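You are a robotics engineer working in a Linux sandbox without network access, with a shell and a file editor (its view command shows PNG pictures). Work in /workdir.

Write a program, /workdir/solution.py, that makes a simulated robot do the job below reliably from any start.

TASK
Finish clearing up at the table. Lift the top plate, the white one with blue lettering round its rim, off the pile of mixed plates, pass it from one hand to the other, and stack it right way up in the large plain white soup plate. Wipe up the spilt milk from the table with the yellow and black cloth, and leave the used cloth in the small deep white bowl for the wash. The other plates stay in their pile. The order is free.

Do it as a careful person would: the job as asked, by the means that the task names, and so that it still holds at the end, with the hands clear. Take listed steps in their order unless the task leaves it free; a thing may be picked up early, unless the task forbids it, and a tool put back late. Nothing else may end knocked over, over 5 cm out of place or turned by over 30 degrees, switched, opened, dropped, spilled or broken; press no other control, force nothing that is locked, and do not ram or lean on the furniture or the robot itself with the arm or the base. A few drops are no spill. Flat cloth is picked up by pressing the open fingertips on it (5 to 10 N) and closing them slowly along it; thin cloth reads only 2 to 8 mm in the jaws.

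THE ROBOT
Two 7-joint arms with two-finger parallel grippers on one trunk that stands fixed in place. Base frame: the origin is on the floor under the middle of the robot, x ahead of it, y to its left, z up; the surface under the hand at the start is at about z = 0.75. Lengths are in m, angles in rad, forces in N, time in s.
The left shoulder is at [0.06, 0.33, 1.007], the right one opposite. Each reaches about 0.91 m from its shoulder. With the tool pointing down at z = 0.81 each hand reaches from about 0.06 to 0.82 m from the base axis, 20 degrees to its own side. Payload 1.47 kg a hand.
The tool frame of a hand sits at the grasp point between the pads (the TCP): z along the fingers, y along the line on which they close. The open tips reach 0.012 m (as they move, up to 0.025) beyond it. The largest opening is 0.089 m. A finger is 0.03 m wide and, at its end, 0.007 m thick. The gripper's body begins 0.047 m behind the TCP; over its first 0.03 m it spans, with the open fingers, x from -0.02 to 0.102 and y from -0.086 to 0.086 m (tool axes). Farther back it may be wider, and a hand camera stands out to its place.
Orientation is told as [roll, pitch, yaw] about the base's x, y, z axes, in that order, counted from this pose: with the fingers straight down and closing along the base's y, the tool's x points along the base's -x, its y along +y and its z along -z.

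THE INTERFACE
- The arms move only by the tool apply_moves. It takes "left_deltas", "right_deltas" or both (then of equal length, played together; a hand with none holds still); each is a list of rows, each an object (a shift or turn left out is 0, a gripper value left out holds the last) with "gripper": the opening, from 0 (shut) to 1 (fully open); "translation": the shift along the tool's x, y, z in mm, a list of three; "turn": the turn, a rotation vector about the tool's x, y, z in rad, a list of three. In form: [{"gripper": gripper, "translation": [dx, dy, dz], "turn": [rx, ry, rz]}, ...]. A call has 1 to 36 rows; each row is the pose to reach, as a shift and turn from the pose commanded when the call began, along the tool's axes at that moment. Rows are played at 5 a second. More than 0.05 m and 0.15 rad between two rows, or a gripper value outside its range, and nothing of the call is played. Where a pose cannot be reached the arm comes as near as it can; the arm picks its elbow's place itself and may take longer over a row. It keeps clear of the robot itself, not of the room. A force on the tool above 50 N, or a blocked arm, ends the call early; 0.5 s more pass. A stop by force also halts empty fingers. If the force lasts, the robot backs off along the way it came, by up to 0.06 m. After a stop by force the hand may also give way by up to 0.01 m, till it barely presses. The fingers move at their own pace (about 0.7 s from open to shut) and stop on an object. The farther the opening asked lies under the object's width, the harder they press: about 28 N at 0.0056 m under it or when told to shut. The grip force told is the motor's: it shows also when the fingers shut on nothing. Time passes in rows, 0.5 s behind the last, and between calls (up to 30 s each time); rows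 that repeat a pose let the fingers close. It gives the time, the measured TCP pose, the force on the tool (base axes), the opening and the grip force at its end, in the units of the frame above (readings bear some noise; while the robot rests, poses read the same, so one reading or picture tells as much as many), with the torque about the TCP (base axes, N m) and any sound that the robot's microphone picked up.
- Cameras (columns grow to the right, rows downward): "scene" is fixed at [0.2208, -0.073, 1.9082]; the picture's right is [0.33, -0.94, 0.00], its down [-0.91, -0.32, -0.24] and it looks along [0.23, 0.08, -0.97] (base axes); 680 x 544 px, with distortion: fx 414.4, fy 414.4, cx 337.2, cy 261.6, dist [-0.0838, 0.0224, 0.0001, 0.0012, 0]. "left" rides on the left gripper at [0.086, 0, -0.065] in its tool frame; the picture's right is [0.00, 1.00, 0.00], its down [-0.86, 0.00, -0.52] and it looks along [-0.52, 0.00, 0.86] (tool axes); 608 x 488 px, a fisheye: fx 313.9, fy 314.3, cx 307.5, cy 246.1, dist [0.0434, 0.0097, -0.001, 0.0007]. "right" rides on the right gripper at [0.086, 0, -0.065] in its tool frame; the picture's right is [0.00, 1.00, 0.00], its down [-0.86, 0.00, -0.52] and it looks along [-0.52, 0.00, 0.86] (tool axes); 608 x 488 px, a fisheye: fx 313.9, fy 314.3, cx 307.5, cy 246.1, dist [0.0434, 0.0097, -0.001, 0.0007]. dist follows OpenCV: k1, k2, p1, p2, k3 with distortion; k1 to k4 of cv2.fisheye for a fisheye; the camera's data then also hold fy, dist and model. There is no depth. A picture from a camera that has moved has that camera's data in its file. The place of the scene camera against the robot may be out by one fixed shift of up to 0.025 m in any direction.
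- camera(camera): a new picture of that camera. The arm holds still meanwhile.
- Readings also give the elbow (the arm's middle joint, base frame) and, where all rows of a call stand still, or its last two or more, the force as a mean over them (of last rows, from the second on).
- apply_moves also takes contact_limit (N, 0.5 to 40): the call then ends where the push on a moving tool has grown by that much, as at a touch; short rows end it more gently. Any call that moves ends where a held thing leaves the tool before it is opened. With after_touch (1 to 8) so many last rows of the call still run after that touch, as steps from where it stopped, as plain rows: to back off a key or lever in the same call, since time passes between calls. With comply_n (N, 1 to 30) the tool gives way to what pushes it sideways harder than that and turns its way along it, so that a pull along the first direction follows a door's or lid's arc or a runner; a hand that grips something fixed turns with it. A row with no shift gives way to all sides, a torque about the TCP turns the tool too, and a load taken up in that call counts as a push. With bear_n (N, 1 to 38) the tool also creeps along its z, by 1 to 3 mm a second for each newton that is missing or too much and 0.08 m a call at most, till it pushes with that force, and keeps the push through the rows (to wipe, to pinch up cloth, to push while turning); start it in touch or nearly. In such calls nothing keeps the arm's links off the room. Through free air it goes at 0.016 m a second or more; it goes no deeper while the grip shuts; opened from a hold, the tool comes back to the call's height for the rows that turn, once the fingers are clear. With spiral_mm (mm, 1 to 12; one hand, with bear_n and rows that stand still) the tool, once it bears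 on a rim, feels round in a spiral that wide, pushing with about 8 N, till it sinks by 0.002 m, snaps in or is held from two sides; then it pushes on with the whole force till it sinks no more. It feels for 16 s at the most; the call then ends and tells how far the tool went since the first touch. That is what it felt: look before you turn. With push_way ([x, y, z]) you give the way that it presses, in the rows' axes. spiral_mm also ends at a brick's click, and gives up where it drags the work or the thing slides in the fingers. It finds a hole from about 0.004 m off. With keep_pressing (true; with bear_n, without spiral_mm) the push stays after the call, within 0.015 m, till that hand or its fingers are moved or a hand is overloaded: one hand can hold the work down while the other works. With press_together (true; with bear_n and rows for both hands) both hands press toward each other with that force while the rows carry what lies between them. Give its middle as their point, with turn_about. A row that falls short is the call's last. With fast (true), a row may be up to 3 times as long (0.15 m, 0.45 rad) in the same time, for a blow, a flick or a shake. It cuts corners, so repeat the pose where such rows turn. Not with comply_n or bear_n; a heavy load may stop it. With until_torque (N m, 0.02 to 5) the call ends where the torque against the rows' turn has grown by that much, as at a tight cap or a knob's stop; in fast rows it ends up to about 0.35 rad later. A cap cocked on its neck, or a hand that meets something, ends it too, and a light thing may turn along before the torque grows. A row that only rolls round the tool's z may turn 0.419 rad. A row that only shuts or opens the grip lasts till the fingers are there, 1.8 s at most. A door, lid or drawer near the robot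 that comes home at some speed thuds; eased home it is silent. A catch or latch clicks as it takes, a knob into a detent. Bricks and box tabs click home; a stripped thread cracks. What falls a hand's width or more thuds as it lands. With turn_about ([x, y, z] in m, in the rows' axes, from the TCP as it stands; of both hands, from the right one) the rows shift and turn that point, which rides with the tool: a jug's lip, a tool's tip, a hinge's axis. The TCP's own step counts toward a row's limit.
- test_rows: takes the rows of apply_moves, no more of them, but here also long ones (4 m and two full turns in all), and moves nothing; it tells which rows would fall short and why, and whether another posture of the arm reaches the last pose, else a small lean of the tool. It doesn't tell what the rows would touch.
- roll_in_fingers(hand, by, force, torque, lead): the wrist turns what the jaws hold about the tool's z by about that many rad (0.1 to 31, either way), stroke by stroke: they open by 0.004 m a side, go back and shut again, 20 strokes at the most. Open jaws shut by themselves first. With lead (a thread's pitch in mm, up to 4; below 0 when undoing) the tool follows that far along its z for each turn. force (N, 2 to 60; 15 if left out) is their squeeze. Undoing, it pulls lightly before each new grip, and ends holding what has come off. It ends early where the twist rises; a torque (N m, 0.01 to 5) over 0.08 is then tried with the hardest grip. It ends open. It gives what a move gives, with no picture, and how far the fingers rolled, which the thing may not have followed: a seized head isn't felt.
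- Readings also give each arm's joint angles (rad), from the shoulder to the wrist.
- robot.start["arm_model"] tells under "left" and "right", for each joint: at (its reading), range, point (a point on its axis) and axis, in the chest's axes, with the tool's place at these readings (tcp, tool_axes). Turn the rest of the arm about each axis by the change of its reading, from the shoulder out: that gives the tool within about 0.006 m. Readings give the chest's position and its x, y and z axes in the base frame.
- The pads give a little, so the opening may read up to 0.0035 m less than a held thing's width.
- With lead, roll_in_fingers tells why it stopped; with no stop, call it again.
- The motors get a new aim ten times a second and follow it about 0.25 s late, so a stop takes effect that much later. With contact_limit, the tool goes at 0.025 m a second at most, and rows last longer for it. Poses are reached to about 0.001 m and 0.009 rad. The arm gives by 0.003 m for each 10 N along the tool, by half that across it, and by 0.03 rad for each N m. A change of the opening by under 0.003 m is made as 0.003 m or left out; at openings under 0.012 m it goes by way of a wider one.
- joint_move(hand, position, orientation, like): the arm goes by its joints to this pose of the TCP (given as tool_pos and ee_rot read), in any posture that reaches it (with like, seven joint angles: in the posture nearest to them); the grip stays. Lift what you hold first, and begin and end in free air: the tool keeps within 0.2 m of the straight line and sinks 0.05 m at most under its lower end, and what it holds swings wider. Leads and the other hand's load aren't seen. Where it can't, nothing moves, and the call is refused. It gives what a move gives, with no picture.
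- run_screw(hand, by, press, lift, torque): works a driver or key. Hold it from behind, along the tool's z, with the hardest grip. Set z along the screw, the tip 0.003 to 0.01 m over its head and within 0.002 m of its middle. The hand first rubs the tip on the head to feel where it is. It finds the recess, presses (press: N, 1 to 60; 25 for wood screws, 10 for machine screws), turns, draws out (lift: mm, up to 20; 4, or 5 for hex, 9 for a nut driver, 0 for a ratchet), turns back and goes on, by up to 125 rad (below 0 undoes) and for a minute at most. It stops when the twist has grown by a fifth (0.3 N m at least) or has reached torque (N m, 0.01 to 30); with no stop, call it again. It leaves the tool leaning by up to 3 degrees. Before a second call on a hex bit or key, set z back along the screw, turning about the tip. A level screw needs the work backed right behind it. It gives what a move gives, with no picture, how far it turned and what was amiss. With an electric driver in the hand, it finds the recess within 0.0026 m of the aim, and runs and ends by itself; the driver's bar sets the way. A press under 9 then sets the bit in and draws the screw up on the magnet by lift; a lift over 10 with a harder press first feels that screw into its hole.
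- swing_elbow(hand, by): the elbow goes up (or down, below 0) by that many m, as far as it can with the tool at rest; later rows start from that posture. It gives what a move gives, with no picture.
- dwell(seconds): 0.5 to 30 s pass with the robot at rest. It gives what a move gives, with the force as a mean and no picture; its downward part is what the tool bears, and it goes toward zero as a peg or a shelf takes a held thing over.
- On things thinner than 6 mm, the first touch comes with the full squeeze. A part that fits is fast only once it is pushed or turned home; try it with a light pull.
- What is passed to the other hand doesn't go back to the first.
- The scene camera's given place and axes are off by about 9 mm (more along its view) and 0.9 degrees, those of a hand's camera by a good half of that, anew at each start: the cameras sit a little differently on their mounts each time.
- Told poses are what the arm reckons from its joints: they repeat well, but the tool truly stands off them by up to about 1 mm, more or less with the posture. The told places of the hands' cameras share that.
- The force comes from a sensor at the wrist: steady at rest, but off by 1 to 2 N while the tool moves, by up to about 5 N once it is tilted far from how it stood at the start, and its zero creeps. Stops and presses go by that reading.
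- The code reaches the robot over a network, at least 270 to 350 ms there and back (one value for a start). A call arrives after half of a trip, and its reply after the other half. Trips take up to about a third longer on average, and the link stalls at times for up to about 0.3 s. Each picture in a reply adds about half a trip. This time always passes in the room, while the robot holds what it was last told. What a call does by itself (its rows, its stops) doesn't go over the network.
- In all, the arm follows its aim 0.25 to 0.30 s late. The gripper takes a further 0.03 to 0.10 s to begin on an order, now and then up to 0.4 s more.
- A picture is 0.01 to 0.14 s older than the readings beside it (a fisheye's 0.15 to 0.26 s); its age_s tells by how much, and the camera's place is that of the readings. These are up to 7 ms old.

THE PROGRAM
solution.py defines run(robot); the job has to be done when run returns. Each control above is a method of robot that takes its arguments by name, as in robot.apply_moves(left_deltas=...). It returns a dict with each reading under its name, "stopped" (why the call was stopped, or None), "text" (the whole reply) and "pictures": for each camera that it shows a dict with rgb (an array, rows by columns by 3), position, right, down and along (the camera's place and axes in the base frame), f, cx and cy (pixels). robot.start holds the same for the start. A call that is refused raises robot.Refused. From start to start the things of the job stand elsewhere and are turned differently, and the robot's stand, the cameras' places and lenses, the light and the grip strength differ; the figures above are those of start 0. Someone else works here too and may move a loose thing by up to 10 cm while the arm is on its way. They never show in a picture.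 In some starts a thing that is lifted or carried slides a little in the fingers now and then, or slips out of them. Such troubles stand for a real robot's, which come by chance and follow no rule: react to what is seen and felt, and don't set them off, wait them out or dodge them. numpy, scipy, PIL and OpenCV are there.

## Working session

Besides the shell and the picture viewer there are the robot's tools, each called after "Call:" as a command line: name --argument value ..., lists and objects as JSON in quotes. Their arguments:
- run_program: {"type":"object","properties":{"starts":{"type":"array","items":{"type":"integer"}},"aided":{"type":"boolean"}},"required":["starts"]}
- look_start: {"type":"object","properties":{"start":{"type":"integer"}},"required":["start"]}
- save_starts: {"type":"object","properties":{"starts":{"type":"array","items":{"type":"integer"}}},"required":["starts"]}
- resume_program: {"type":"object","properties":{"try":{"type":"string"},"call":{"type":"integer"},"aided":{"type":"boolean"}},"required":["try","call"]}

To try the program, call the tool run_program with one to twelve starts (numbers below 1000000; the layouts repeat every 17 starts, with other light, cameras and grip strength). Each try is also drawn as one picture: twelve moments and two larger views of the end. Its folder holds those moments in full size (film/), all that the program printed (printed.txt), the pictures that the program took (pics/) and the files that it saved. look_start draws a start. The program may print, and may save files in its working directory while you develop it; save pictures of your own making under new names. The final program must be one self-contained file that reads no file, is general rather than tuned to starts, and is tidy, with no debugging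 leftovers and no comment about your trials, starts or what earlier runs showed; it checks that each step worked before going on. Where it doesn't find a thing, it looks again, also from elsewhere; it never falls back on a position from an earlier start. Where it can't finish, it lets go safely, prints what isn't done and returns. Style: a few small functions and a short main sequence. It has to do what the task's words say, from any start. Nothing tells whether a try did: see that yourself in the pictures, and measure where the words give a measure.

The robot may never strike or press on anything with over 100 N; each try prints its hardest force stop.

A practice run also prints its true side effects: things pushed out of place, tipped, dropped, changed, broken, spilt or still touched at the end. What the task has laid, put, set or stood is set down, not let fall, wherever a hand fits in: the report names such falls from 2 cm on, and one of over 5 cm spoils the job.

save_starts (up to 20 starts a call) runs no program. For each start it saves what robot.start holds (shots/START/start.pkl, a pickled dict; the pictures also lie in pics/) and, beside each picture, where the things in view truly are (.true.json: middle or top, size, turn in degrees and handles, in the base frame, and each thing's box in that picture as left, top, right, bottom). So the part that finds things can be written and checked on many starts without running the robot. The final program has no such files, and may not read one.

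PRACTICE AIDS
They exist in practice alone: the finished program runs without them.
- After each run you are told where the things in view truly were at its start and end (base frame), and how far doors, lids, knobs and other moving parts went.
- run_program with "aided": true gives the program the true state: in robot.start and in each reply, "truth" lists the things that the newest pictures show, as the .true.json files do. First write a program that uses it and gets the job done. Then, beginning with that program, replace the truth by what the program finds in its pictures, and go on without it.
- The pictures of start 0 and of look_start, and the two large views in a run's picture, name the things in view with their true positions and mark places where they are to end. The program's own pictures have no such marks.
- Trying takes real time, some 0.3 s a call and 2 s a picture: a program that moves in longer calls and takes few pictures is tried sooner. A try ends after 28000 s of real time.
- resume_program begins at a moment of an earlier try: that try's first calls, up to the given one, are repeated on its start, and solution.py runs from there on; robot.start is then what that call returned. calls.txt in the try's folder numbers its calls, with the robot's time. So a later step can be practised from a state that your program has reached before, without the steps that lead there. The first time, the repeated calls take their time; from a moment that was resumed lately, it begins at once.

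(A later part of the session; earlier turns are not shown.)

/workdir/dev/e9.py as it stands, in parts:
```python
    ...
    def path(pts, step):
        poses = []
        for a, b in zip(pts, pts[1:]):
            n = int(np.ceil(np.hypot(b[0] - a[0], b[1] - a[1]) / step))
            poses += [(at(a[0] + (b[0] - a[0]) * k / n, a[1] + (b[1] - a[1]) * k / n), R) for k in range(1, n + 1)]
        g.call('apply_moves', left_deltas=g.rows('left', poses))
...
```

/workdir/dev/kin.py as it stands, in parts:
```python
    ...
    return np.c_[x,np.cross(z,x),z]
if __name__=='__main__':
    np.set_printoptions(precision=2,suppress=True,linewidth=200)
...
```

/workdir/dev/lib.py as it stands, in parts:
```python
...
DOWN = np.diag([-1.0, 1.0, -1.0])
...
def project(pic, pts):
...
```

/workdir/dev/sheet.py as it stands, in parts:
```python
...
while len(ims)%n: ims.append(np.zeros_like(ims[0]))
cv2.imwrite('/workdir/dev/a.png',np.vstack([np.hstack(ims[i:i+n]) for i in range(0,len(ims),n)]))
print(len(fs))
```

Call:
run_program --starts '[5,1]' --aided true

```text
start 5: the program ran to its end; ended at 422 s after 196 calls; force stops 0; side effects: none; picture: runs/011_start5/film.png
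truly, at the start (base frame, m): lettered plate middle [0.832, 0.237, 0.821], turned -90.0 degrees; large soup plate middle [0.84, -0.19, 0.769], turned 160.0 degrees; microfibre cloth middle [0.665, -0.287, 0.768], its own corners [[0.556, -0.254, 0.755], [0.665, -0.29, 0.753], [0.713, -0.327, 0.753], [0.667, -0.29, 0.791]], 31% lying open; cereal bowl middle [0.374, -0.306, 0.784], turned -44.0 degrees
truly, at the end (base frame, m): lettered plate middle [0.837, 0.236, 0.822], turned -98.0 degrees; large soup plate middle [0.84, -0.19, 0.769], turned 160.0 degrees; microfibre cloth middle [0.665, -0.287, 0.768], its own corners [[0.556, -0.254, 0.755], [0.665, -0.29, 0.753], [0.713, -0.327, 0.753], [0.667, -0.29, 0.791]], 31% lying open; cereal bowl middle [0.374, -0.306, 0.784], turned -44.0 degrees; flowered plate middle [0.839, 0.233, 0.813], turned -80.0 degrees; ribbed plate middle [0.838, 0.234, 0.806], turned -118.0 degrees; ribbed plate middle [0.837, 0.234, 0.8], turned -52.0 degrees; plastic plate middle [0.836, 0.235, 0.794], turned -90.0 degrees; glazed plate middle [0.836, 0.236, 0.784], turned -15.0 degrees; glazed plate middle [0.834, 0.236, 0.775], turned -70.0 degrees; small soup plate middle [0.832, 0.237, 0.766], turned -90.0 degrees; door handle middle [1.068, 0.131, 1.03], turned to -0.0 degrees (shut 0.0, open 40.0)
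truly, parts that move: door handle turns from 0 (shut) to 40 (open) degrees: -0 at the start, -0 to -0 on the way, -0 at the end
-0.4 -0.009 95.8[r98 s2 t0 f2/0] up[r96 s5 t8 f3/4] push[r78 s11 t9 f3/3] lift[r82 s15 t1 f2/0]
-0.4 -0.006 93.3[r85 s-9 t4 f1/0] up[r82 s-6 t11 f2/4] push[r78 s12 t10 f2/4] lift[r81 s17 t0 f1/0]
-0.4 -0.012 97.1[r97 s0 t0 f1/0] up[r95 s2 t7 f1/4] push[r86 s16 t6 f12/2] lift[r88 s20 t1 f10/2]
-0.4 -0.004 93.7[r95 s1 t0 f0/0] up[r91 s3 t10 f1/4] push[r78 s11 t10 f1/4] lift[r81 s16 t0 f0/0]
-0.2 -0.009 94.3[r94 s0 t0 f0/0] up[r92 s3 t8 f2/4] push[r77 s10 t9 f1/2] lift[r80 s15 t0 f0/0]
-0.2 -0.006 93.1[r92 s-1 t0 f0/0] up[r91 s3 t10 f1/4] push[r77 s12 t10 f1/3] lift[r80 s17 t0 f0/0]
-0.2 -0.012 96.7[r96 s-1 t0 f0/0] up[r94 s2 t7 f2/4] push[r87 s16 t5 f12/2] lift[r88 s22 t1 f0/0]
-0.2 -0.004 92.0[r93 s1 t0 f1/0] up[r90 s3 t10 f2/4] push[r77 s13 t11 f2/3] lift[r81 s19 t0 f1/0]
-0.6 -0.009 92.1[r94 s1 t0 f2/0] up[r91 s4 t9 f3/4] push[r76 s11 t10 f4/5] lift[r79 s18 t0 f1/0]
-0.6 -0.006 92.7[r93 s0 t0 f1/0] up[r89 s1 t10 f3/4] push[r77 s12 t10 f3/5] lift[r80 s17 t0 f1/0]
-0.6 -0.012 97.5[r92 s-6 t2 f0/0] up[r90 s-3 t8 f1/4] push[r87 s15 t5 f11/1] lift[r88 s21 t2 f10/3]
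-0.6 -0.004 92.4[r95 s2 t0 f1/0] up[r91 s4 t10 f3/4] push[r78 s13 t11 f3/5] lift[r82 s20 t0 f2/0]

start 1: the program ran to its end; ended at 426 s after 196 calls; force stops 0; side effects: none; picture: runs/011_start1/film.png
truly, at the start (base frame, m): lettered plate middle [0.832, 0.437, 0.821], turned -90.0 degrees; large soup plate middle [0.84, 0.01, 0.769], turned 160.0 degrees; microfibre cloth middle [0.665, -0.087, 0.768], its own corners [[0.556, -0.054, 0.755], [0.665, -0.09, 0.753], [0.713, -0.127, 0.753], [0.667, -0.09, 0.791]], 31% lying open; cereal bowl middle [0.455, -0.288, 0.784], turned -132.0 degrees; hanging loop middle [0.704, -0.155, 0.753]
truly, at the end (base frame, m): lettered plate middle [0.838, 0.439, 0.821], turned -99.0 degrees; large soup plate middle [0.84, 0.01, 0.769], turned 160.0 degrees; microfibre cloth middle [0.665, -0.087, 0.768], its own corners [[0.556, -0.054, 0.755], [0.665, -0.09, 0.753], [0.713, -0.127, 0.753], [0.667, -0.09, 0.791]], 31% lying open; cereal bowl middle [0.455, -0.288, 0.784], turned -132.0 degrees; flowered plate middle [0.838, 0.437, 0.813], turned -81.0 degrees; ribbed plate middle [0.837, 0.437, 0.806], turned -116.0 degrees; ribbed plate middle [0.837, 0.437, 0.8], turned -49.0 degrees; plastic plate middle [0.837, 0.437, 0.794], turned -88.0 degrees; glazed plate middle [0.836, 0.437, 0.784], turned -14.0 degrees; glazed plate middle [0.834, 0.437, 0.775], turned -70.0 degrees; small soup plate middle [0.832, 0.437, 0.766], turned -90.0 degrees; tumbler middle [0.56, -0.625, 0.796], turned -90.0 degrees; door handle middle [1.068, 0.331, 1.03], turned to -0.0 degrees (shut 0.0, open 40.0)
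truly, parts that move: door handle turns from 0 (shut) to 40 (open) degrees: -0 at the start, -0 to -0 on the way, -0 at the end
-0.4 -0.009 94.6[r96 s2 t0 f0/0] up[r94 s4 t8 f2/4] push[r78 s11 t9 f2/2] lift[r80 s15 t0 f1/0]
-0.4 -0.006 90.4[r80 s-10 t5 f3/0] up[r78 s-7 t12 f3/2] push[r76 s14 t10 f3/3] lift[r80 s19 t0 f2/0]
-0.4 -0.012 95.6[r97 s1 t0 f2/0] up[r95 s3 t7 f3/4] push[r78 s10 t8 f3/3] lift[r82 s16 t0 f2/0]
-0.4 -0.004 90.5[r93 s3 t1 f2/0] up[r90 s4 t10 f3/4] push[r78 s16 t10 f3/1] lift[r82 s21 t0 f2/0]
-0.2 -0.009 94.9[r89 s-6 t2 f0/0] up[r88 s-2 t9 f1/4] push[r77 s10 t9 f1/3] lift[r80 s14 t0 f0/0]
-0.2 -0.006 93.3[r93 s0 t0 f1/0] up[r90 s2 t10 f3/4] push[r77 s12 t10 f3/4] lift[r81 s18 t0 f1/0]
-0.2 -0.012 97.3[r96 s-1 t0 f0/0] up[r94 s2 t7 f2/4] push[r84 s14 t6 f7/1] lift[r86 s18 t0 f7/0]
-0.2 -0.004 91.3[r83 s-8 t4 f3/0] up[r82 s-5 t12 f4/4] push[r78 s14 t10 f4/3] lift[r85 s23 t1 f1/0]
-0.6 -0.009 93.0[r91 s-2 t1 f1/0] up[r90 s2 t9 f3/4] push[r77 s12 t9 f2/3] lift[r80 s16 t1 f1/0]
-0.6 -0.006 94.1[r83 s-11 t4 f0/0] up[r82 s-8 t11 f1/4] push[r77 s11 t10 f1/4] lift[r82 s17 t0 f0/0]
-0.6 -0.012 97.4[r98 s1 t0 f0/0] up[r96 s4 t7 f1/4] push[r87 s14 t6 f10/3] lift[r88 s20 t4 f1/0]
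-0.6 -0.004 92.2[r95 s3 t0 f1/0] up[r92 s5 t10 f2/4] push[r77 s13 t10 f2/3] lift[r77 s13 t19 f-1/0]
```

```bash
cd /workdir; cat > dev/grid.py <<'EOF'
import sys, glob, pickle, cv2, numpy as np
def grid(ims, n=3, out='/workdir/dev/a.png', scale=1.0):
    h=max(i.shape[0] for i in ims); w=max(i.shape[1] for i in ims)
    ims=[cv2.copyMakeBorder(i if i.ndim==3 else np.dstack([i]*3),0,h-i.shape[0],0,w-i.shape[1],0) for i in ims]
    while len(ims)%n: ims.append(np.zeros_like(ims[0]))
    G=np.vstack([np.hstack(ims[i:i+n]) for i in range(0,len(ims),n)])
    if scale!=1: G=cv2.resize(G,None,fx=scale,fy=scale,interpolation=cv2.INTER_AREA)
    cv2.imwrite(out,G[...,::-1])
if __name__=='__main__':
    ims=[]
    for f in sorted(sum([glob.glob(p) for p in sys.argv[1:]],[])):
        im=pickle.load(open(f,'rb'))['pic']['rgb'].copy()
        cv2.putText(im,f.split('/')[-2][4:]+' '+f.split('/')[-1][:-4],(30,30),0,.6,(255,255,0),2); ims.append(im)
    grid(ims)
EOF
python3 dev/grid.py 'runs/00[67]*/watch_02*.pkl'; cp dev/a.png dev/b.png; python3 dev/grid.py 'runs/00[67]*/survey_01*.pkl'
```

```text
(no output)
```

View /workdir/dev/a.png

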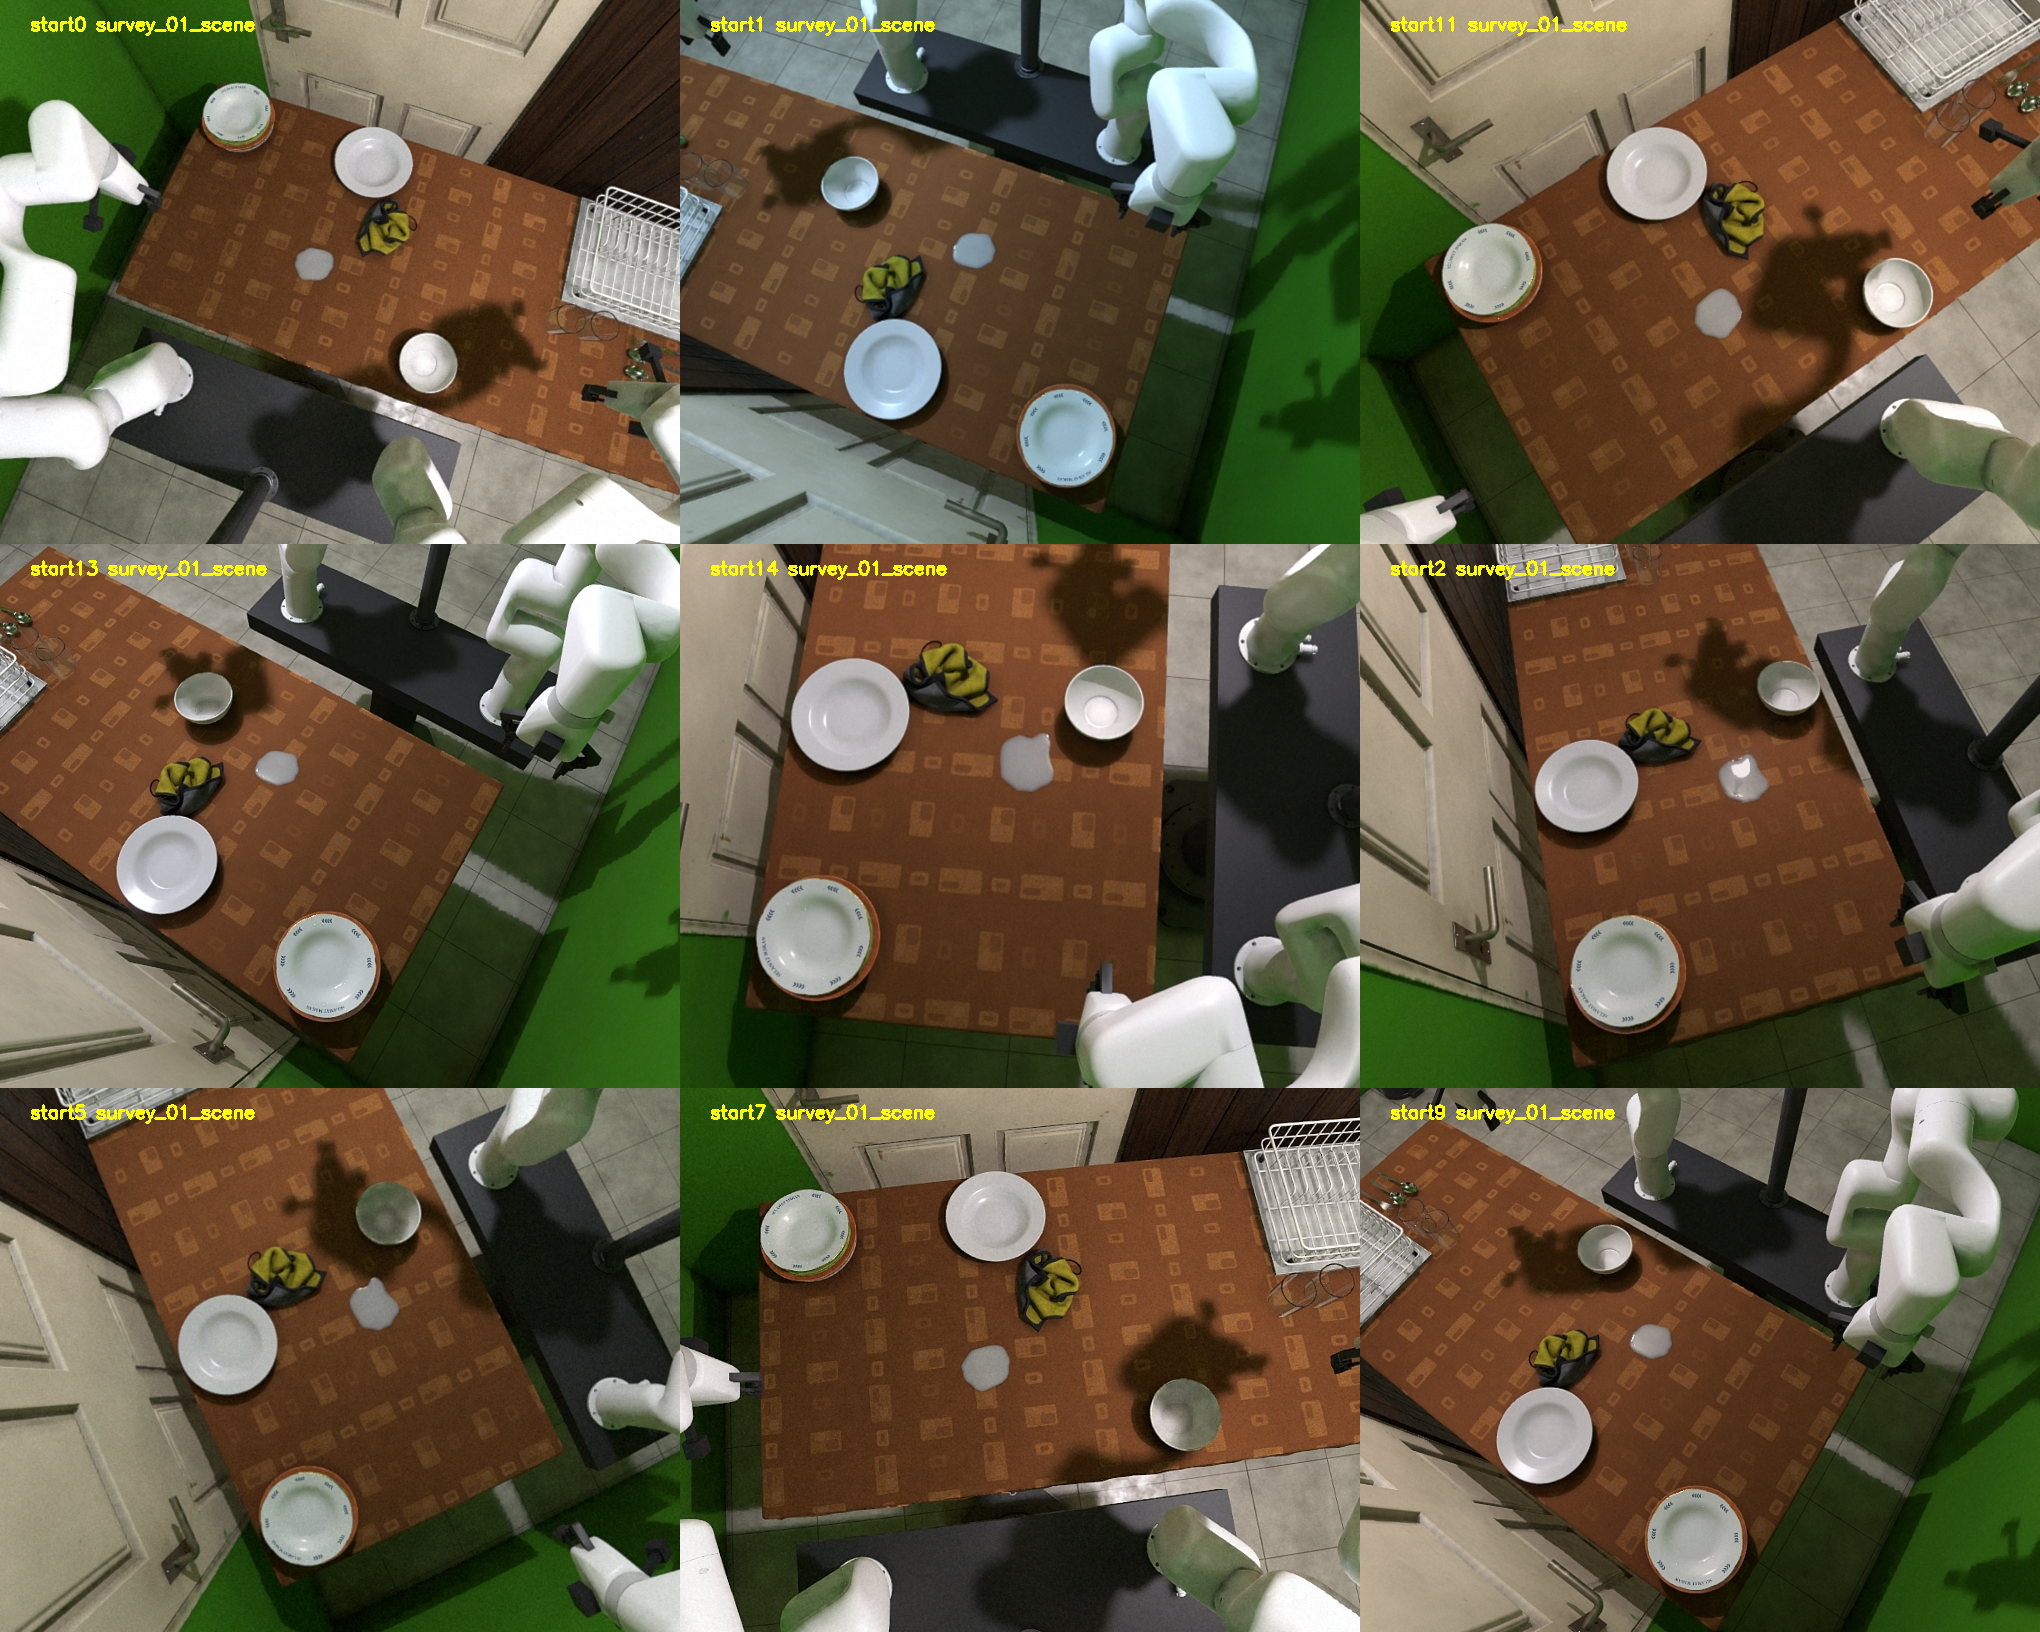

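View /workdir/dev/b.png

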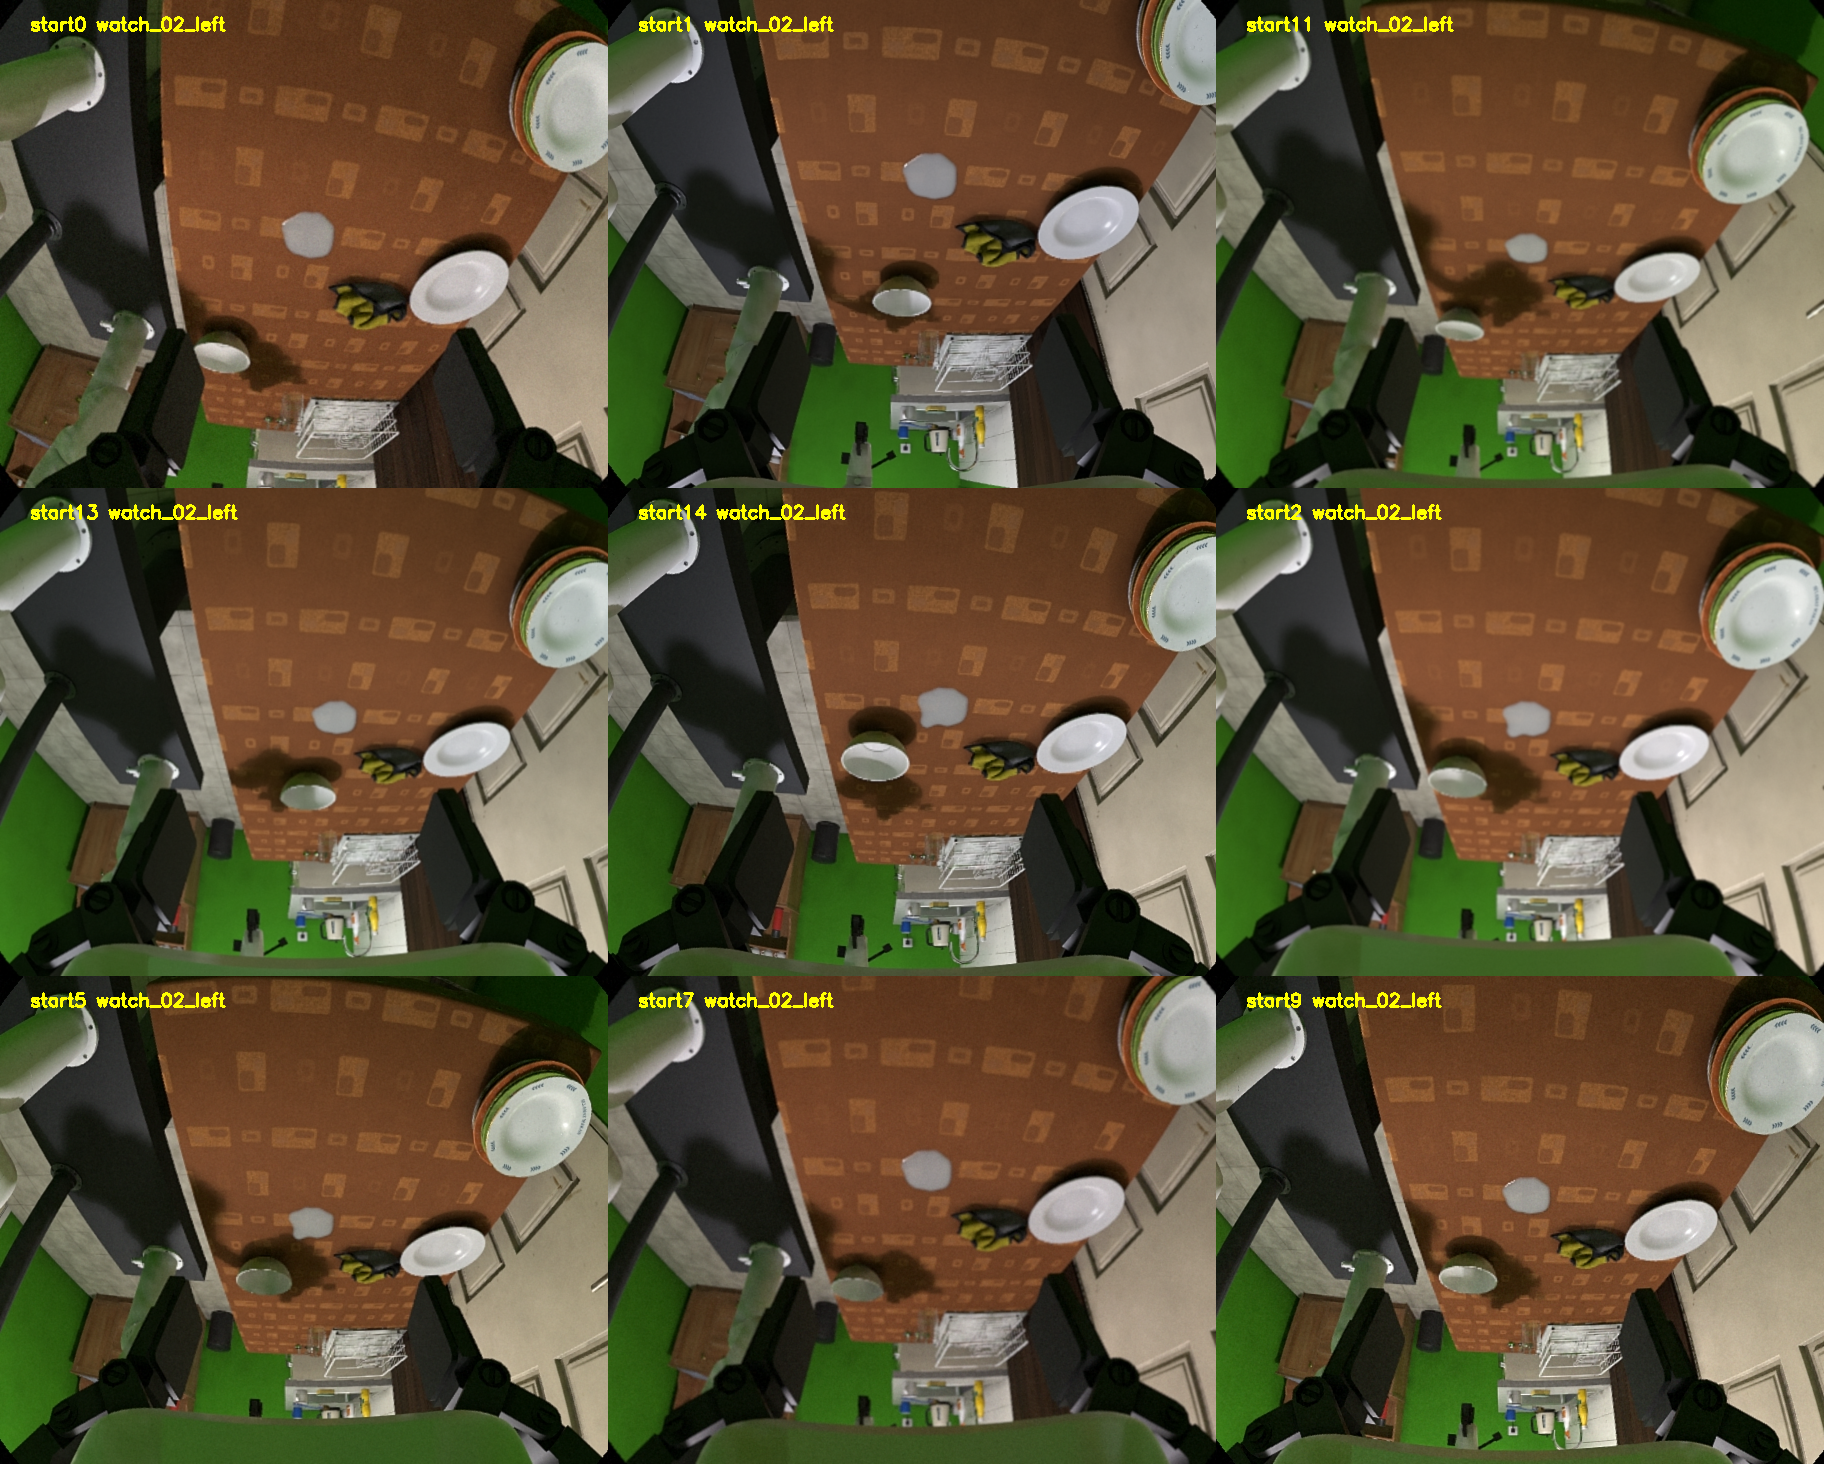

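```bash
cd /workdir; cat > dev/z.py <<'EOF'
import sys; sys.path.insert(0,'dev')
from lib import *; from grid import grid; import glob
ims=[]
for s in ('006_start0','007_start2','007_start5'):
  for t in ('cloth_04_right','survey_03_right'):
    d=pickle.load(open(f'runs/{s}/{t}.pkl','rb')); pic=d['pic']; L=d['last']
    p=np.array(L['right_tool_pos']); R=Rot.from_euler('xyz',L['right_ee_rot']).as_matrix()@DOWN
    im=(255*(pic['rgb']/255.)**0.55).astype(np.uint8)
    im=cv2.resize(im,None,fx=2,fy=2,interpolation=cv2.INTER_CUBIC)
    for sy in (-1,1):
      for x in (-.015,.015):
        for y in (0.04435,0.051):
          for z in (0.012,-0.02):
            uv=project(pic,[p+R@[x,sy*y,z]])[0]*2+.5
            cv2.circle(im,tuple(int(v) for v in uv),2,(255,0,0) if x>0 else (0,255,255),-1)
    ims.append(im[540:,150:1100])
    print(s,R.T@(pic['position']-p),R.T@pic['along'],R.T@pic['right'],pic['f'],pic['cx'],pic['cy'])
grid(ims,2)
EOF
python3 dev/z.py
```

```text
006_start0 [ 0.0854 -0.0003 -0.0657] [-0.5184  0.0014  0.8552] [-0.0011  1.     -0.0025] 313.9 307.5 246.1
006_start0 [ 0.0858 -0.0001 -0.0662] [-0.5179 -0.001   0.8555] [0.0012 1.     0.0019] 313.9 307.5 246.1
007_start2 [ 0.0855  0.0011 -0.0666] [-0.5166 -0.0018  0.8561] [-0.0022  1.      0.0008] 313.9 307.5 246.1
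007_start2 [ 0.0862  0.001  -0.0663] [-0.5183 -0.0037  0.8551] [-0.001   1.      0.0038] 313.9 307.5 246.1
007_start5 [ 0.0875 -0.0006 -0.0655] [-0.5167  0.0007  0.8562] [ 0.0001  1.     -0.0008] 313.9 307.5 246.1
007_start5 [ 0.0869 -0.0004 -0.0654] [-0.5155  0.0024  0.8569] [ 0.0011  1.     -0.002 ] 313.9 307.5 246.1
```

View /workdir/dev/a.png

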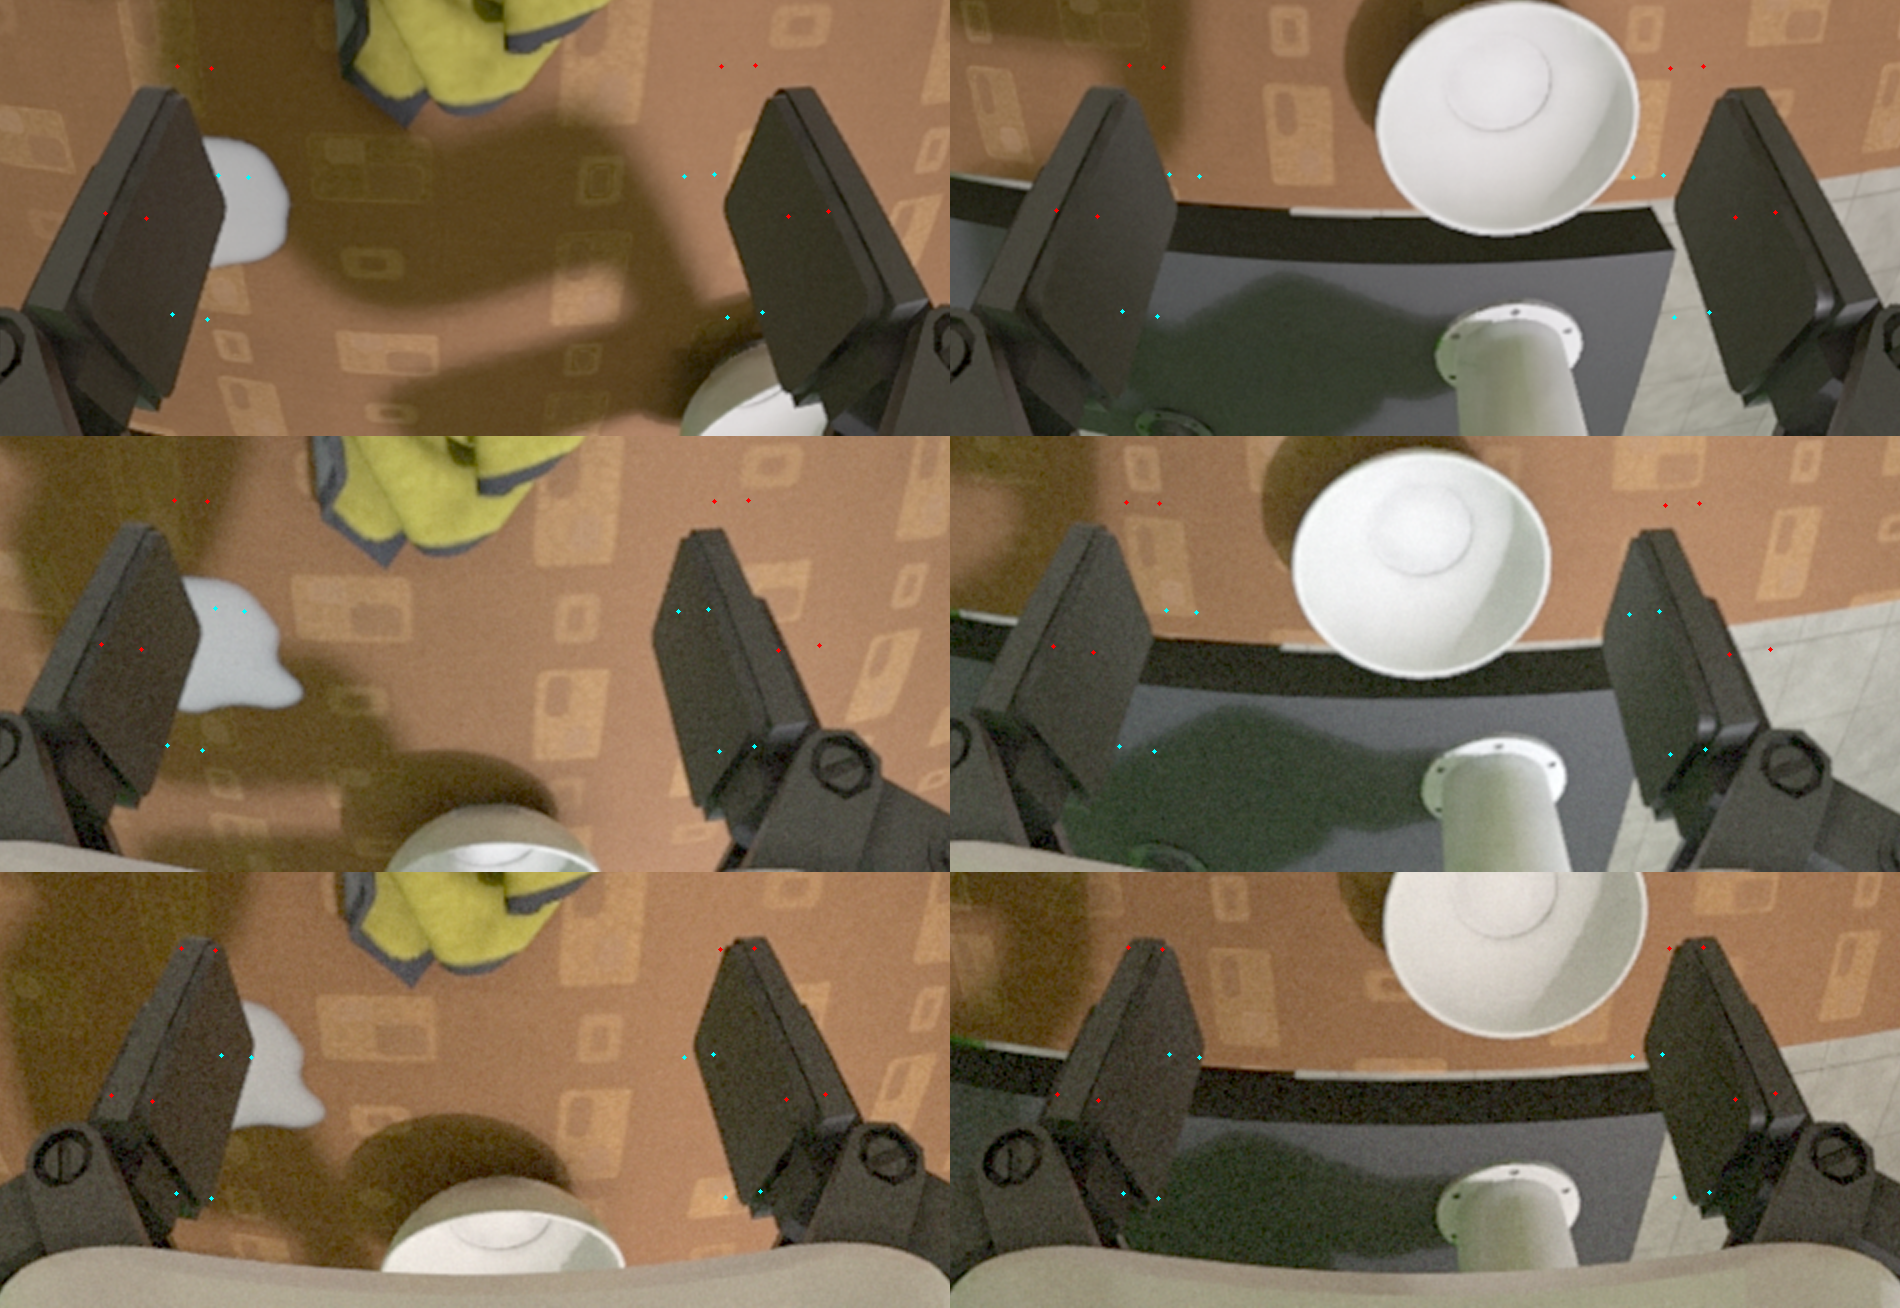

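```bash
cd /workdir; cat > dev/vis.py <<'EOF'
import numpy as np, cv2
from scipy.optimize import least_squares
from scipy.spatial.transform import Rotation as Rot
UP = np.array([0.0, 0.0, 1.0])
DOWN = np.diag([-1.0, 1.0, -1.0])
TABLE = 0.75
FULL = 0.0887

def turn(vector):
    return Rot.from_rotvec(vector).as_matrix()

def project(pic, points):
    v = (np.asarray(points, float) - pic['position']) @ pic['axes']
    k = pic['dist']
    if pic['model'] == 'fisheye':
        r = np.hypot(v[..., 0], v[..., 1]) + 1e-12
        t = np.arctan2(r, v[..., 2])
        q = t * t
        s = t * (1 + q * (k[0] + q * (k[1] + q * (k[2] + q * k[3])))) / r
        x, y, unseen = v[..., 0] * s, v[..., 1] * s, t > 1.1
    else:
        depth = np.maximum(v[..., 2], 1e-6)
        a, b = v[..., 0] / depth, v[..., 1] / depth
        q = a * a + b * b
        s = 1 + q * (k[0] + q * (k[1] + q * k[4]))
        x = a * s + 2 * k[2] * a * b + k[3] * (q + 2 * a * a)
        y = b * s + 2 * k[3] * a * b + k[2] * (q + 2 * b * b)
        unseen = q > 2.0
    pixels = np.stack([pic['f'] * x + pic['cx'], pic['fy'] * y + pic['cy']], -1)
    pixels[unseen] = -100.0
    return pixels

def sample(image, pixels):
    flat = pixels.reshape(-1, 2).astype(np.float32)
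    pad = np.resize(flat, (-(-len(flat) // 1000), 1000, 2))
    values = cv2.remap(image, pad, None, cv2.INTER_LINEAR, borderValue=(np.nan,) * 3)
    return values.reshape(-1, *image.shape[2:])[:len(flat)].reshape(pixels.shape[:-1] + image.shape[2:])

def prepare(pic, fix=np.zeros(6)):
    pic = dict(pic)
    pic['axes'] = np.array([pic['right'], pic['down'], pic['along']]).T
    pic['position'] = np.array(pic['position'], float)
    pic['rgb'] = cv2.GaussianBlur(pic['rgb'].astype(np.float32), (0, 0), 0.8)
    return corrected(pic, fix)

def corrected(pic, fix):
    return {**pic, 'position': pic['position'] + pic['axes'] @ fix[:3], 'axes': pic['axes'] @ turn(fix[3:])}

def fit_outline(image, outline, guess, spread, reaches, contrast):
    """outline(x) gives pixels on an edge and pixels a little outside of it."""
    x = np.array(guess, float)
    for reach in reaches:
        edge, outside = outline(x)
        normal = outside - edge
        normal /= np.linalg.norm(normal, axis=1, keepdims=True) + 1e-9
        s = np.arange(-reach - 1.5, reach + 1.75, 0.5)
        profile = sample(image, edge[:, None] + s[:, None] * normal[:, None])
        drop = np.nan_to_num(profile[:, :-6] - profile[:, 6:])
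        best = np.argmax(drop * (1 - 0.4 * (s[3:-3] / reach) ** 2), axis=1)
        clear = drop[np.arange(len(edge)), best] > contrast
        target = edge + s[3 + best, None] * normal
        def misfit(x):
            return np.r_[((outline(x)[0] - target) * normal).sum(1)[clear], (x - guess) / spread]
        fit = least_squares(misfit, x, x_scale=spread, loss='cauchy', f_scale=max(0.7, reach / 4), max_nfev=15)
        x = fit.x
    return x, np.sum(np.abs(fit.fun[:clear.sum()]) < 1.5) / len(edge)

def finger_outline(shape=(0.015, 0.04435, 0.0505, 0.0125)):
    half, pad, back, tip = shape
    corners = np.array([[half, back, -0.002], [half, back, tip], [half, pad, tip], [-half, pad, tip], [-half, pad, -0.018]])
    outward = np.array([[0, 1, 0], [0, 0, 1], [0, 0, 1], [-1, 0, 0]])
    edge, outside = [], []
    for a, b, out, n in zip(corners, corners[1:], outward, (8, 6, 12, 12)):
        for t in np.linspace(0.2, 0.8, n):
            for mirror in ([1, 1, 1], [1, -1, 1]):
                edge.append((a + (b - a) * t) * mirror)
                outside.append((a + (b - a) * t + 0.001 * out) * mirror)
    return np.array(edge), np.array(outside)
EOF
cat > dev/t1.py <<'EOF'
import sys; sys.path.insert(0,'dev')
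import pickle, glob, numpy as np
np.set_printoptions(precision=4, suppress=True, linewidth=200)
from vis import *
for run in sorted(glob.glob('runs/00[67]*')):
  for side in ('left','right'):
    o=[]
    for f in sorted(glob.glob(run+f'/*_{side}.pkl')):
        d=pickle.load(open(f,'rb')); pic=d['pic']; L=d['last']
        p=np.array(L[side+'_tool_pos']); R=Rot.from_euler('xyz',L[side+'_ee_rot']).as_matrix()@DOWN
        o.append(np.r_[R.T@(pic['position']-p),R.T@pic['along'],(R.T@pic['right'])[[0]],pic['f'],pic['cx']])
    print(run[5:],side,np.mean(o,0),np.std(o,0)[:4])
EOF
python3 dev/t1.py
```

```text
006_start0 left [  0.0859   0.0001  -0.0642  -0.5185  -0.0008   0.8551   0.0003 313.9    307.5   ] [0.0003 0.0002 0.0003 0.0007]
006_start0 right [  0.0855  -0.0007  -0.0656  -0.5172   0.0002   0.8559  -0.001  313.9    307.5   ] [0.0002 0.0004 0.0004 0.0006]
007_start1 left [  0.0861   0.0002  -0.0643  -0.5179   0.0001   0.8554   0.0001 313.9    307.5   ] [0.0003 0.0003 0.0002 0.0008]
007_start1 right [  0.0857  -0.0002  -0.0654  -0.5168   0.0005   0.8561  -0.0003 313.9    307.5   ] [0.0002 0.0004 0.0002 0.0005]
007_start11 left [  0.086   -0.0004  -0.0648  -0.5167  -0.0006   0.8562   0.0005 313.9    307.5   ] [0.0002 0.0006 0.0004 0.001 ]
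007_start11 right [  0.0862  -0.0007  -0.0645  -0.5174  -0.0005   0.8557  -0.0004 313.9    307.5   ] [0.0003 0.0003 0.0006 0.001 ]
007_start13 left [  0.0861  -0.0001  -0.0644  -0.5178   0.0005   0.8555  -0.0006 313.9    307.5   ] [0.0003 0.0004 0.0003 0.0004]
007_start13 right [  0.0859  -0.0004  -0.0653  -0.5167   0.0005   0.8562  -0.0005 313.9    307.5   ] [0.0004 0.0004 0.0004 0.002 ]
007_start14 left [  0.0859   0.0002  -0.0643  -0.5171  -0.0001   0.8559   0.0005 313.9    307.5   ] [0.0003 0.0003 0.0004 0.0005]
007_start14 right [  0.0856  -0.0004  -0.0655  -0.5174  -0.0002   0.8558  -0.0003 313.9    307.5   ] [0.0002 0.0007 0.0003 0.0005]
007_start2 left [  0.0866   0.0001  -0.0642  -0.5172  -0.0023   0.8558  -0.0003 313.9    307.5   ] [0.0004 0.0003 0.0002 0.0007]
007_start2 right [  0.0859  -0.0002  -0.066   -0.5171  -0.0014   0.8559  -0.0019 313.9    307.5   ] [0.0003 0.0008 0.0003 0.0006]
007_start5 left [  0.0852  -0.0006  -0.0636  -0.5173  -0.0003   0.8558  -0.0002 313.9    307.5   ] [0.0004 0.0002 0.0003 0.0005]
007_start5 right [  0.087   -0.0012  -0.0646  -0.517    0.0007   0.856    0.0004 313.9    307.5   ] [0.0003 0.0004 0.0006 0.0008]
007_start7 left [  0.0858  -0.0001  -0.0644  -0.5171   0.0006   0.8559   0.0011 313.9    307.5   ] [0.0003 0.0003 0.0002 0.0006]
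007_start7 right [  0.0858  -0.0006  -0.065   -0.5173   0.0007   0.8558   0.0004 313.9    307.5   ] [0.0003 0.0003 0.0006 0.001 ]
007_start9 left [  0.0866   0.0001  -0.0641  -0.5169  -0.0001   0.856    0.0006 313.9    307.5   ] [0.0002 0.0005 0.0003 0.001 ]
007_start9 right [  0.0861  -0.0002  -0.066   -0.5179  -0.0007   0.8554  -0.0003 313.9    307.5   ] [0.0003 0.0008 0.0002 0.0008]
```

```bash
cd /workdir; cat >> dev/vis.py <<'EOF'

def camera_fix(pic, tcp, R, shape=(0.015, 0.04435, 0.0505, 0.0125)):
    red, blue = pic['rgb'][..., 0], pic['rgb'][..., 2]
    dark = -np.log(red + np.maximum(red - blue, 0) + 10)
    edge, outside = (tcp + points @ R.T for points in finger_outline(shape))
    side, deep = np.arange(-0.016, 0.0161, 0.001), np.arange(-0.032, 0.0321, 0.002)
    shifts = np.stack(np.meshgrid(side, side, deep), -1).reshape(-1, 3)
    moved = shifts @ pic['axes'].T
    wide = (outside - edge) * 1.6
    drop = sample(dark, project(pic, (edge - wide)[::3] - moved[:, None])) - sample(dark, project(pic, (edge + wide)[::3] - moved[:, None]))
    shift = shifts[np.argmax(np.clip(np.nan_to_num(drop), -0.4, 0.4).sum(1))]
    outline = lambda fix: (project(corrected(pic, fix), edge), project(corrected(pic, fix), outside))
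    return fit_outline(dark, outline, np.r_[shift, 0, 0, 0], np.r_[[0.01] * 3, [0.003] * 3], (6, 3, 2), 0.15)
EOF
cat > dev/t2.py <<'EOF'
import sys; sys.path.insert(0,'dev')
import pickle, glob, numpy as np, time
np.set_printoptions(precision=1, suppress=True, linewidth=200)
from vis import *
from grid import grid
def load(f):
    d=pickle.load(open(f,'rb')); side=f[:-4].split('_')[-1]; L=d['last']
    if side=='scene': return d,None,None
    return d,np.array(L[side+'_tool_pos']),Rot.from_euler('xyz',L[side+'_ee_rot']).as_matrix()@DOWN
if __name__=='__main__':
  ims=[]
  for run in sorted(glob.glob('runs/00[67]*')):
    for t in ('watch_02_left','pile_07_left','survey_03_right','cloth_04_right','cloth_05_right'):
        d,p,R=load(f'{run}/{t}.pkl'); pic=prepare(d['pic'])
        t0=time.time(); fix,q=camera_fix(pic,p,R)
        print(run[5:],t,fix*1000,round(q,2),round(time.time()-t0,2))
        if t in('cloth_04_right','watch_02_left'):
            im=cv2.resize((255*(d['pic']['rgb']/255.)**0.6).astype(np.uint8),None,fx=1.5,fy=1.5)
            for uv in project(corrected(pic,fix),p+finger_outline()[0]@R.T): cv2.circle(im,tuple(int(v) for v in uv*1.5+.75),1,(0,255,255),-1)
            ims.append(im[400:650,130:780])
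  grid(ims)
EOF
python3 dev/t2.py
```

```text
006_start0 watch_02_left [ -4.7 -10.8  10.  -53.5  -0.1  -3.4] 0.91 0.22
006_start0 pile_07_left [ -5.6  -6.    7.2  -1.3  -0.  -17.3] 0.78 0.12
006_start0 survey_03_right [ -1.7  -5.1  20.3 -60.8  -0.5  -3.6] 0.82 0.13
006_start0 cloth_04_right [ -1.9  -2.6  18.4 -28.4  -0.3  -8.4] 0.96 0.15
006_start0 cloth_05_right [ -1.7  -4.7  19.9 -53.1  -0.5  -3.1] 0.97 0.13
007_start1 watch_02_left [-3.6 -1.7  4.3  0.3  0.1 -8.9] 0.67 0.12
007_start1 pile_07_left [-3.1 -1.4  3.6 -0.9 -0.1 -3.7] 0.86 0.12
007_start1 survey_03_right [ 0.7 -0.6 12.5 -0.9  0.1  3.5] 0.74 0.13
007_start1 cloth_04_right [ 0.5 -0.8 12.7 -1.3  0.1  4.8] 0.82 0.14
007_start1 cloth_05_right [  0.5  -5.   13.6 -47.9  -0.1   6.4] 0.99 0.14
007_start11 watch_02_left [-0.9 -4.  -4.8 -0.3  0.2  4.9] 0.7 0.13
007_start11 pile_07_left [-1.3 -4.3 -3.8 -0.7  0.3  4.3] 0.96 0.13
007_start11 survey_03_right [-3.8  2.7 -2.8 -1.1 -0.3 -6.7] 0.76 0.13
007_start11 cloth_04_right [ -3.8  -2.3  -0.7 -41.5   0.2  -4.7] 1.0 0.13
007_start11 cloth_05_right [ -4.6   2.4  -2.   -0.2  -0.4 -14.3] 0.78 0.13
007_start13 watch_02_left [ 0.6  2.3  2.4 -0.3  0.1  0.7] 0.66 0.18
007_start13 pile_07_left [  0.3  -3.8   4.  -61.8   0.5   1.3] 0.95 0.14
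007_start13 survey_03_right [  2.2  -3.5  -0.5  -1.5  -0.1 -16.4] 0.68 0.13
007_start13 cloth_04_right [  2.4  -8.3   1.8 -50.5   0.3   0.3] 1.0 0.14
007_start13 cloth_05_right [  2.   -9.9   2.5 -68.5  -0.3  -2. ] 0.96 0.13
007_start14 watch_02_left [  3.2  -3.8   6.7 -56.1  -0.2  -4. ] 0.93 0.14
007_start14 pile_07_left [ 2.5  0.9  4.8 -0.7 -0.2 -5.6] 0.75 0.13
007_start14 survey_03_right [-2.9 -4.5  2.9 -0.9 -0.5 -2.1] 0.63 0.13
007_start14 cloth_04_right [-4.5 -4.4  2.5 -0.5  0.7  1.7] 0.84 0.13
007_start14 cloth_05_right [-2.9 -4.5  1.3 -1.3  0.2  1.7] 0.87 0.12
007_start2 watch_02_left [  3.4  -4.3  -3.9 -47.3  -0.4  -7.6] 0.99 0.14
007_start2 pile_07_left [ 4.6  1.7 -6.2 -1.  -0.5 -2.3] 0.97 0.13
007_start2 survey_03_right [ 7.4 -2.5  6.3 -0.7 -0.3 -3.5] 0.78 0.12
007_start2 cloth_04_right [  7.3  -6.1   7.4 -28.7   0.7   2.2] 0.99 0.12
007_start2 cloth_05_right [ 7.4 -3.3  6.6 -1.   0.4  1.6] 0.97 0.12
007_start5 watch_02_left [ 2.2  1.5 -9.2 -0.3  0.3  4.7] 0.93 0.15
007_start5 pile_07_left [ 1.9  1.  -9.2 -1.5  0.3  1.5] 0.84 0.12
007_start5 survey_03_right [ -2.1   2.7   1.2  -0.5   0.1 -12.8] 0.68 0.12
007_start5 cloth_04_right [-0.9  2.2  2.9 -0.9  0.6  2.9] 0.86 0.12
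007_start5 cloth_05_right [-0.8  2.2  2.6 -0.9  0.5  2.8] 0.87 0.12
007_start7 watch_02_left [-3.4  2.1 -4.7  0.   0.2  5.5] 0.79 0.12
007_start7 pile_07_left [-3.2  1.5 -5.3 -1.3  0.4  5.7] 1.0 0.13
007_start7 survey_03_right [ 3.6 -4.   7.6 -0.5 -0.5 -7. ] 0.72 0.12
007_start7 cloth_04_right [  4.3 -10.8   9.2 -69.9   0.2   1.2] 0.95 0.13
007_start7 cloth_05_right [ 3.8 -4.1  6.7 -0.4 -0.1 -0.3] 0.75 0.12
007_start9 watch_02_left [  4.7  -9.1   1.2 -73.3   0.3   3.5] 0.93 0.13
007_start9 pile_07_left [ 5.1 -1.4 -1.4 -0.6  0.5  4.3] 0.79 0.12
007_start9 survey_03_right [ 0.9 -1.7 16.1 -0.7  0.1 -7.8] 0.75 0.13
007_start9 cloth_04_right [ 0.8 -3.  16.5 -0.7  0.5  9. ] 0.84 0.12
007_start9 cloth_05_right [  1.1  -5.5  17.6 -29.1   0.1   4. ] 0.93 0.13
```

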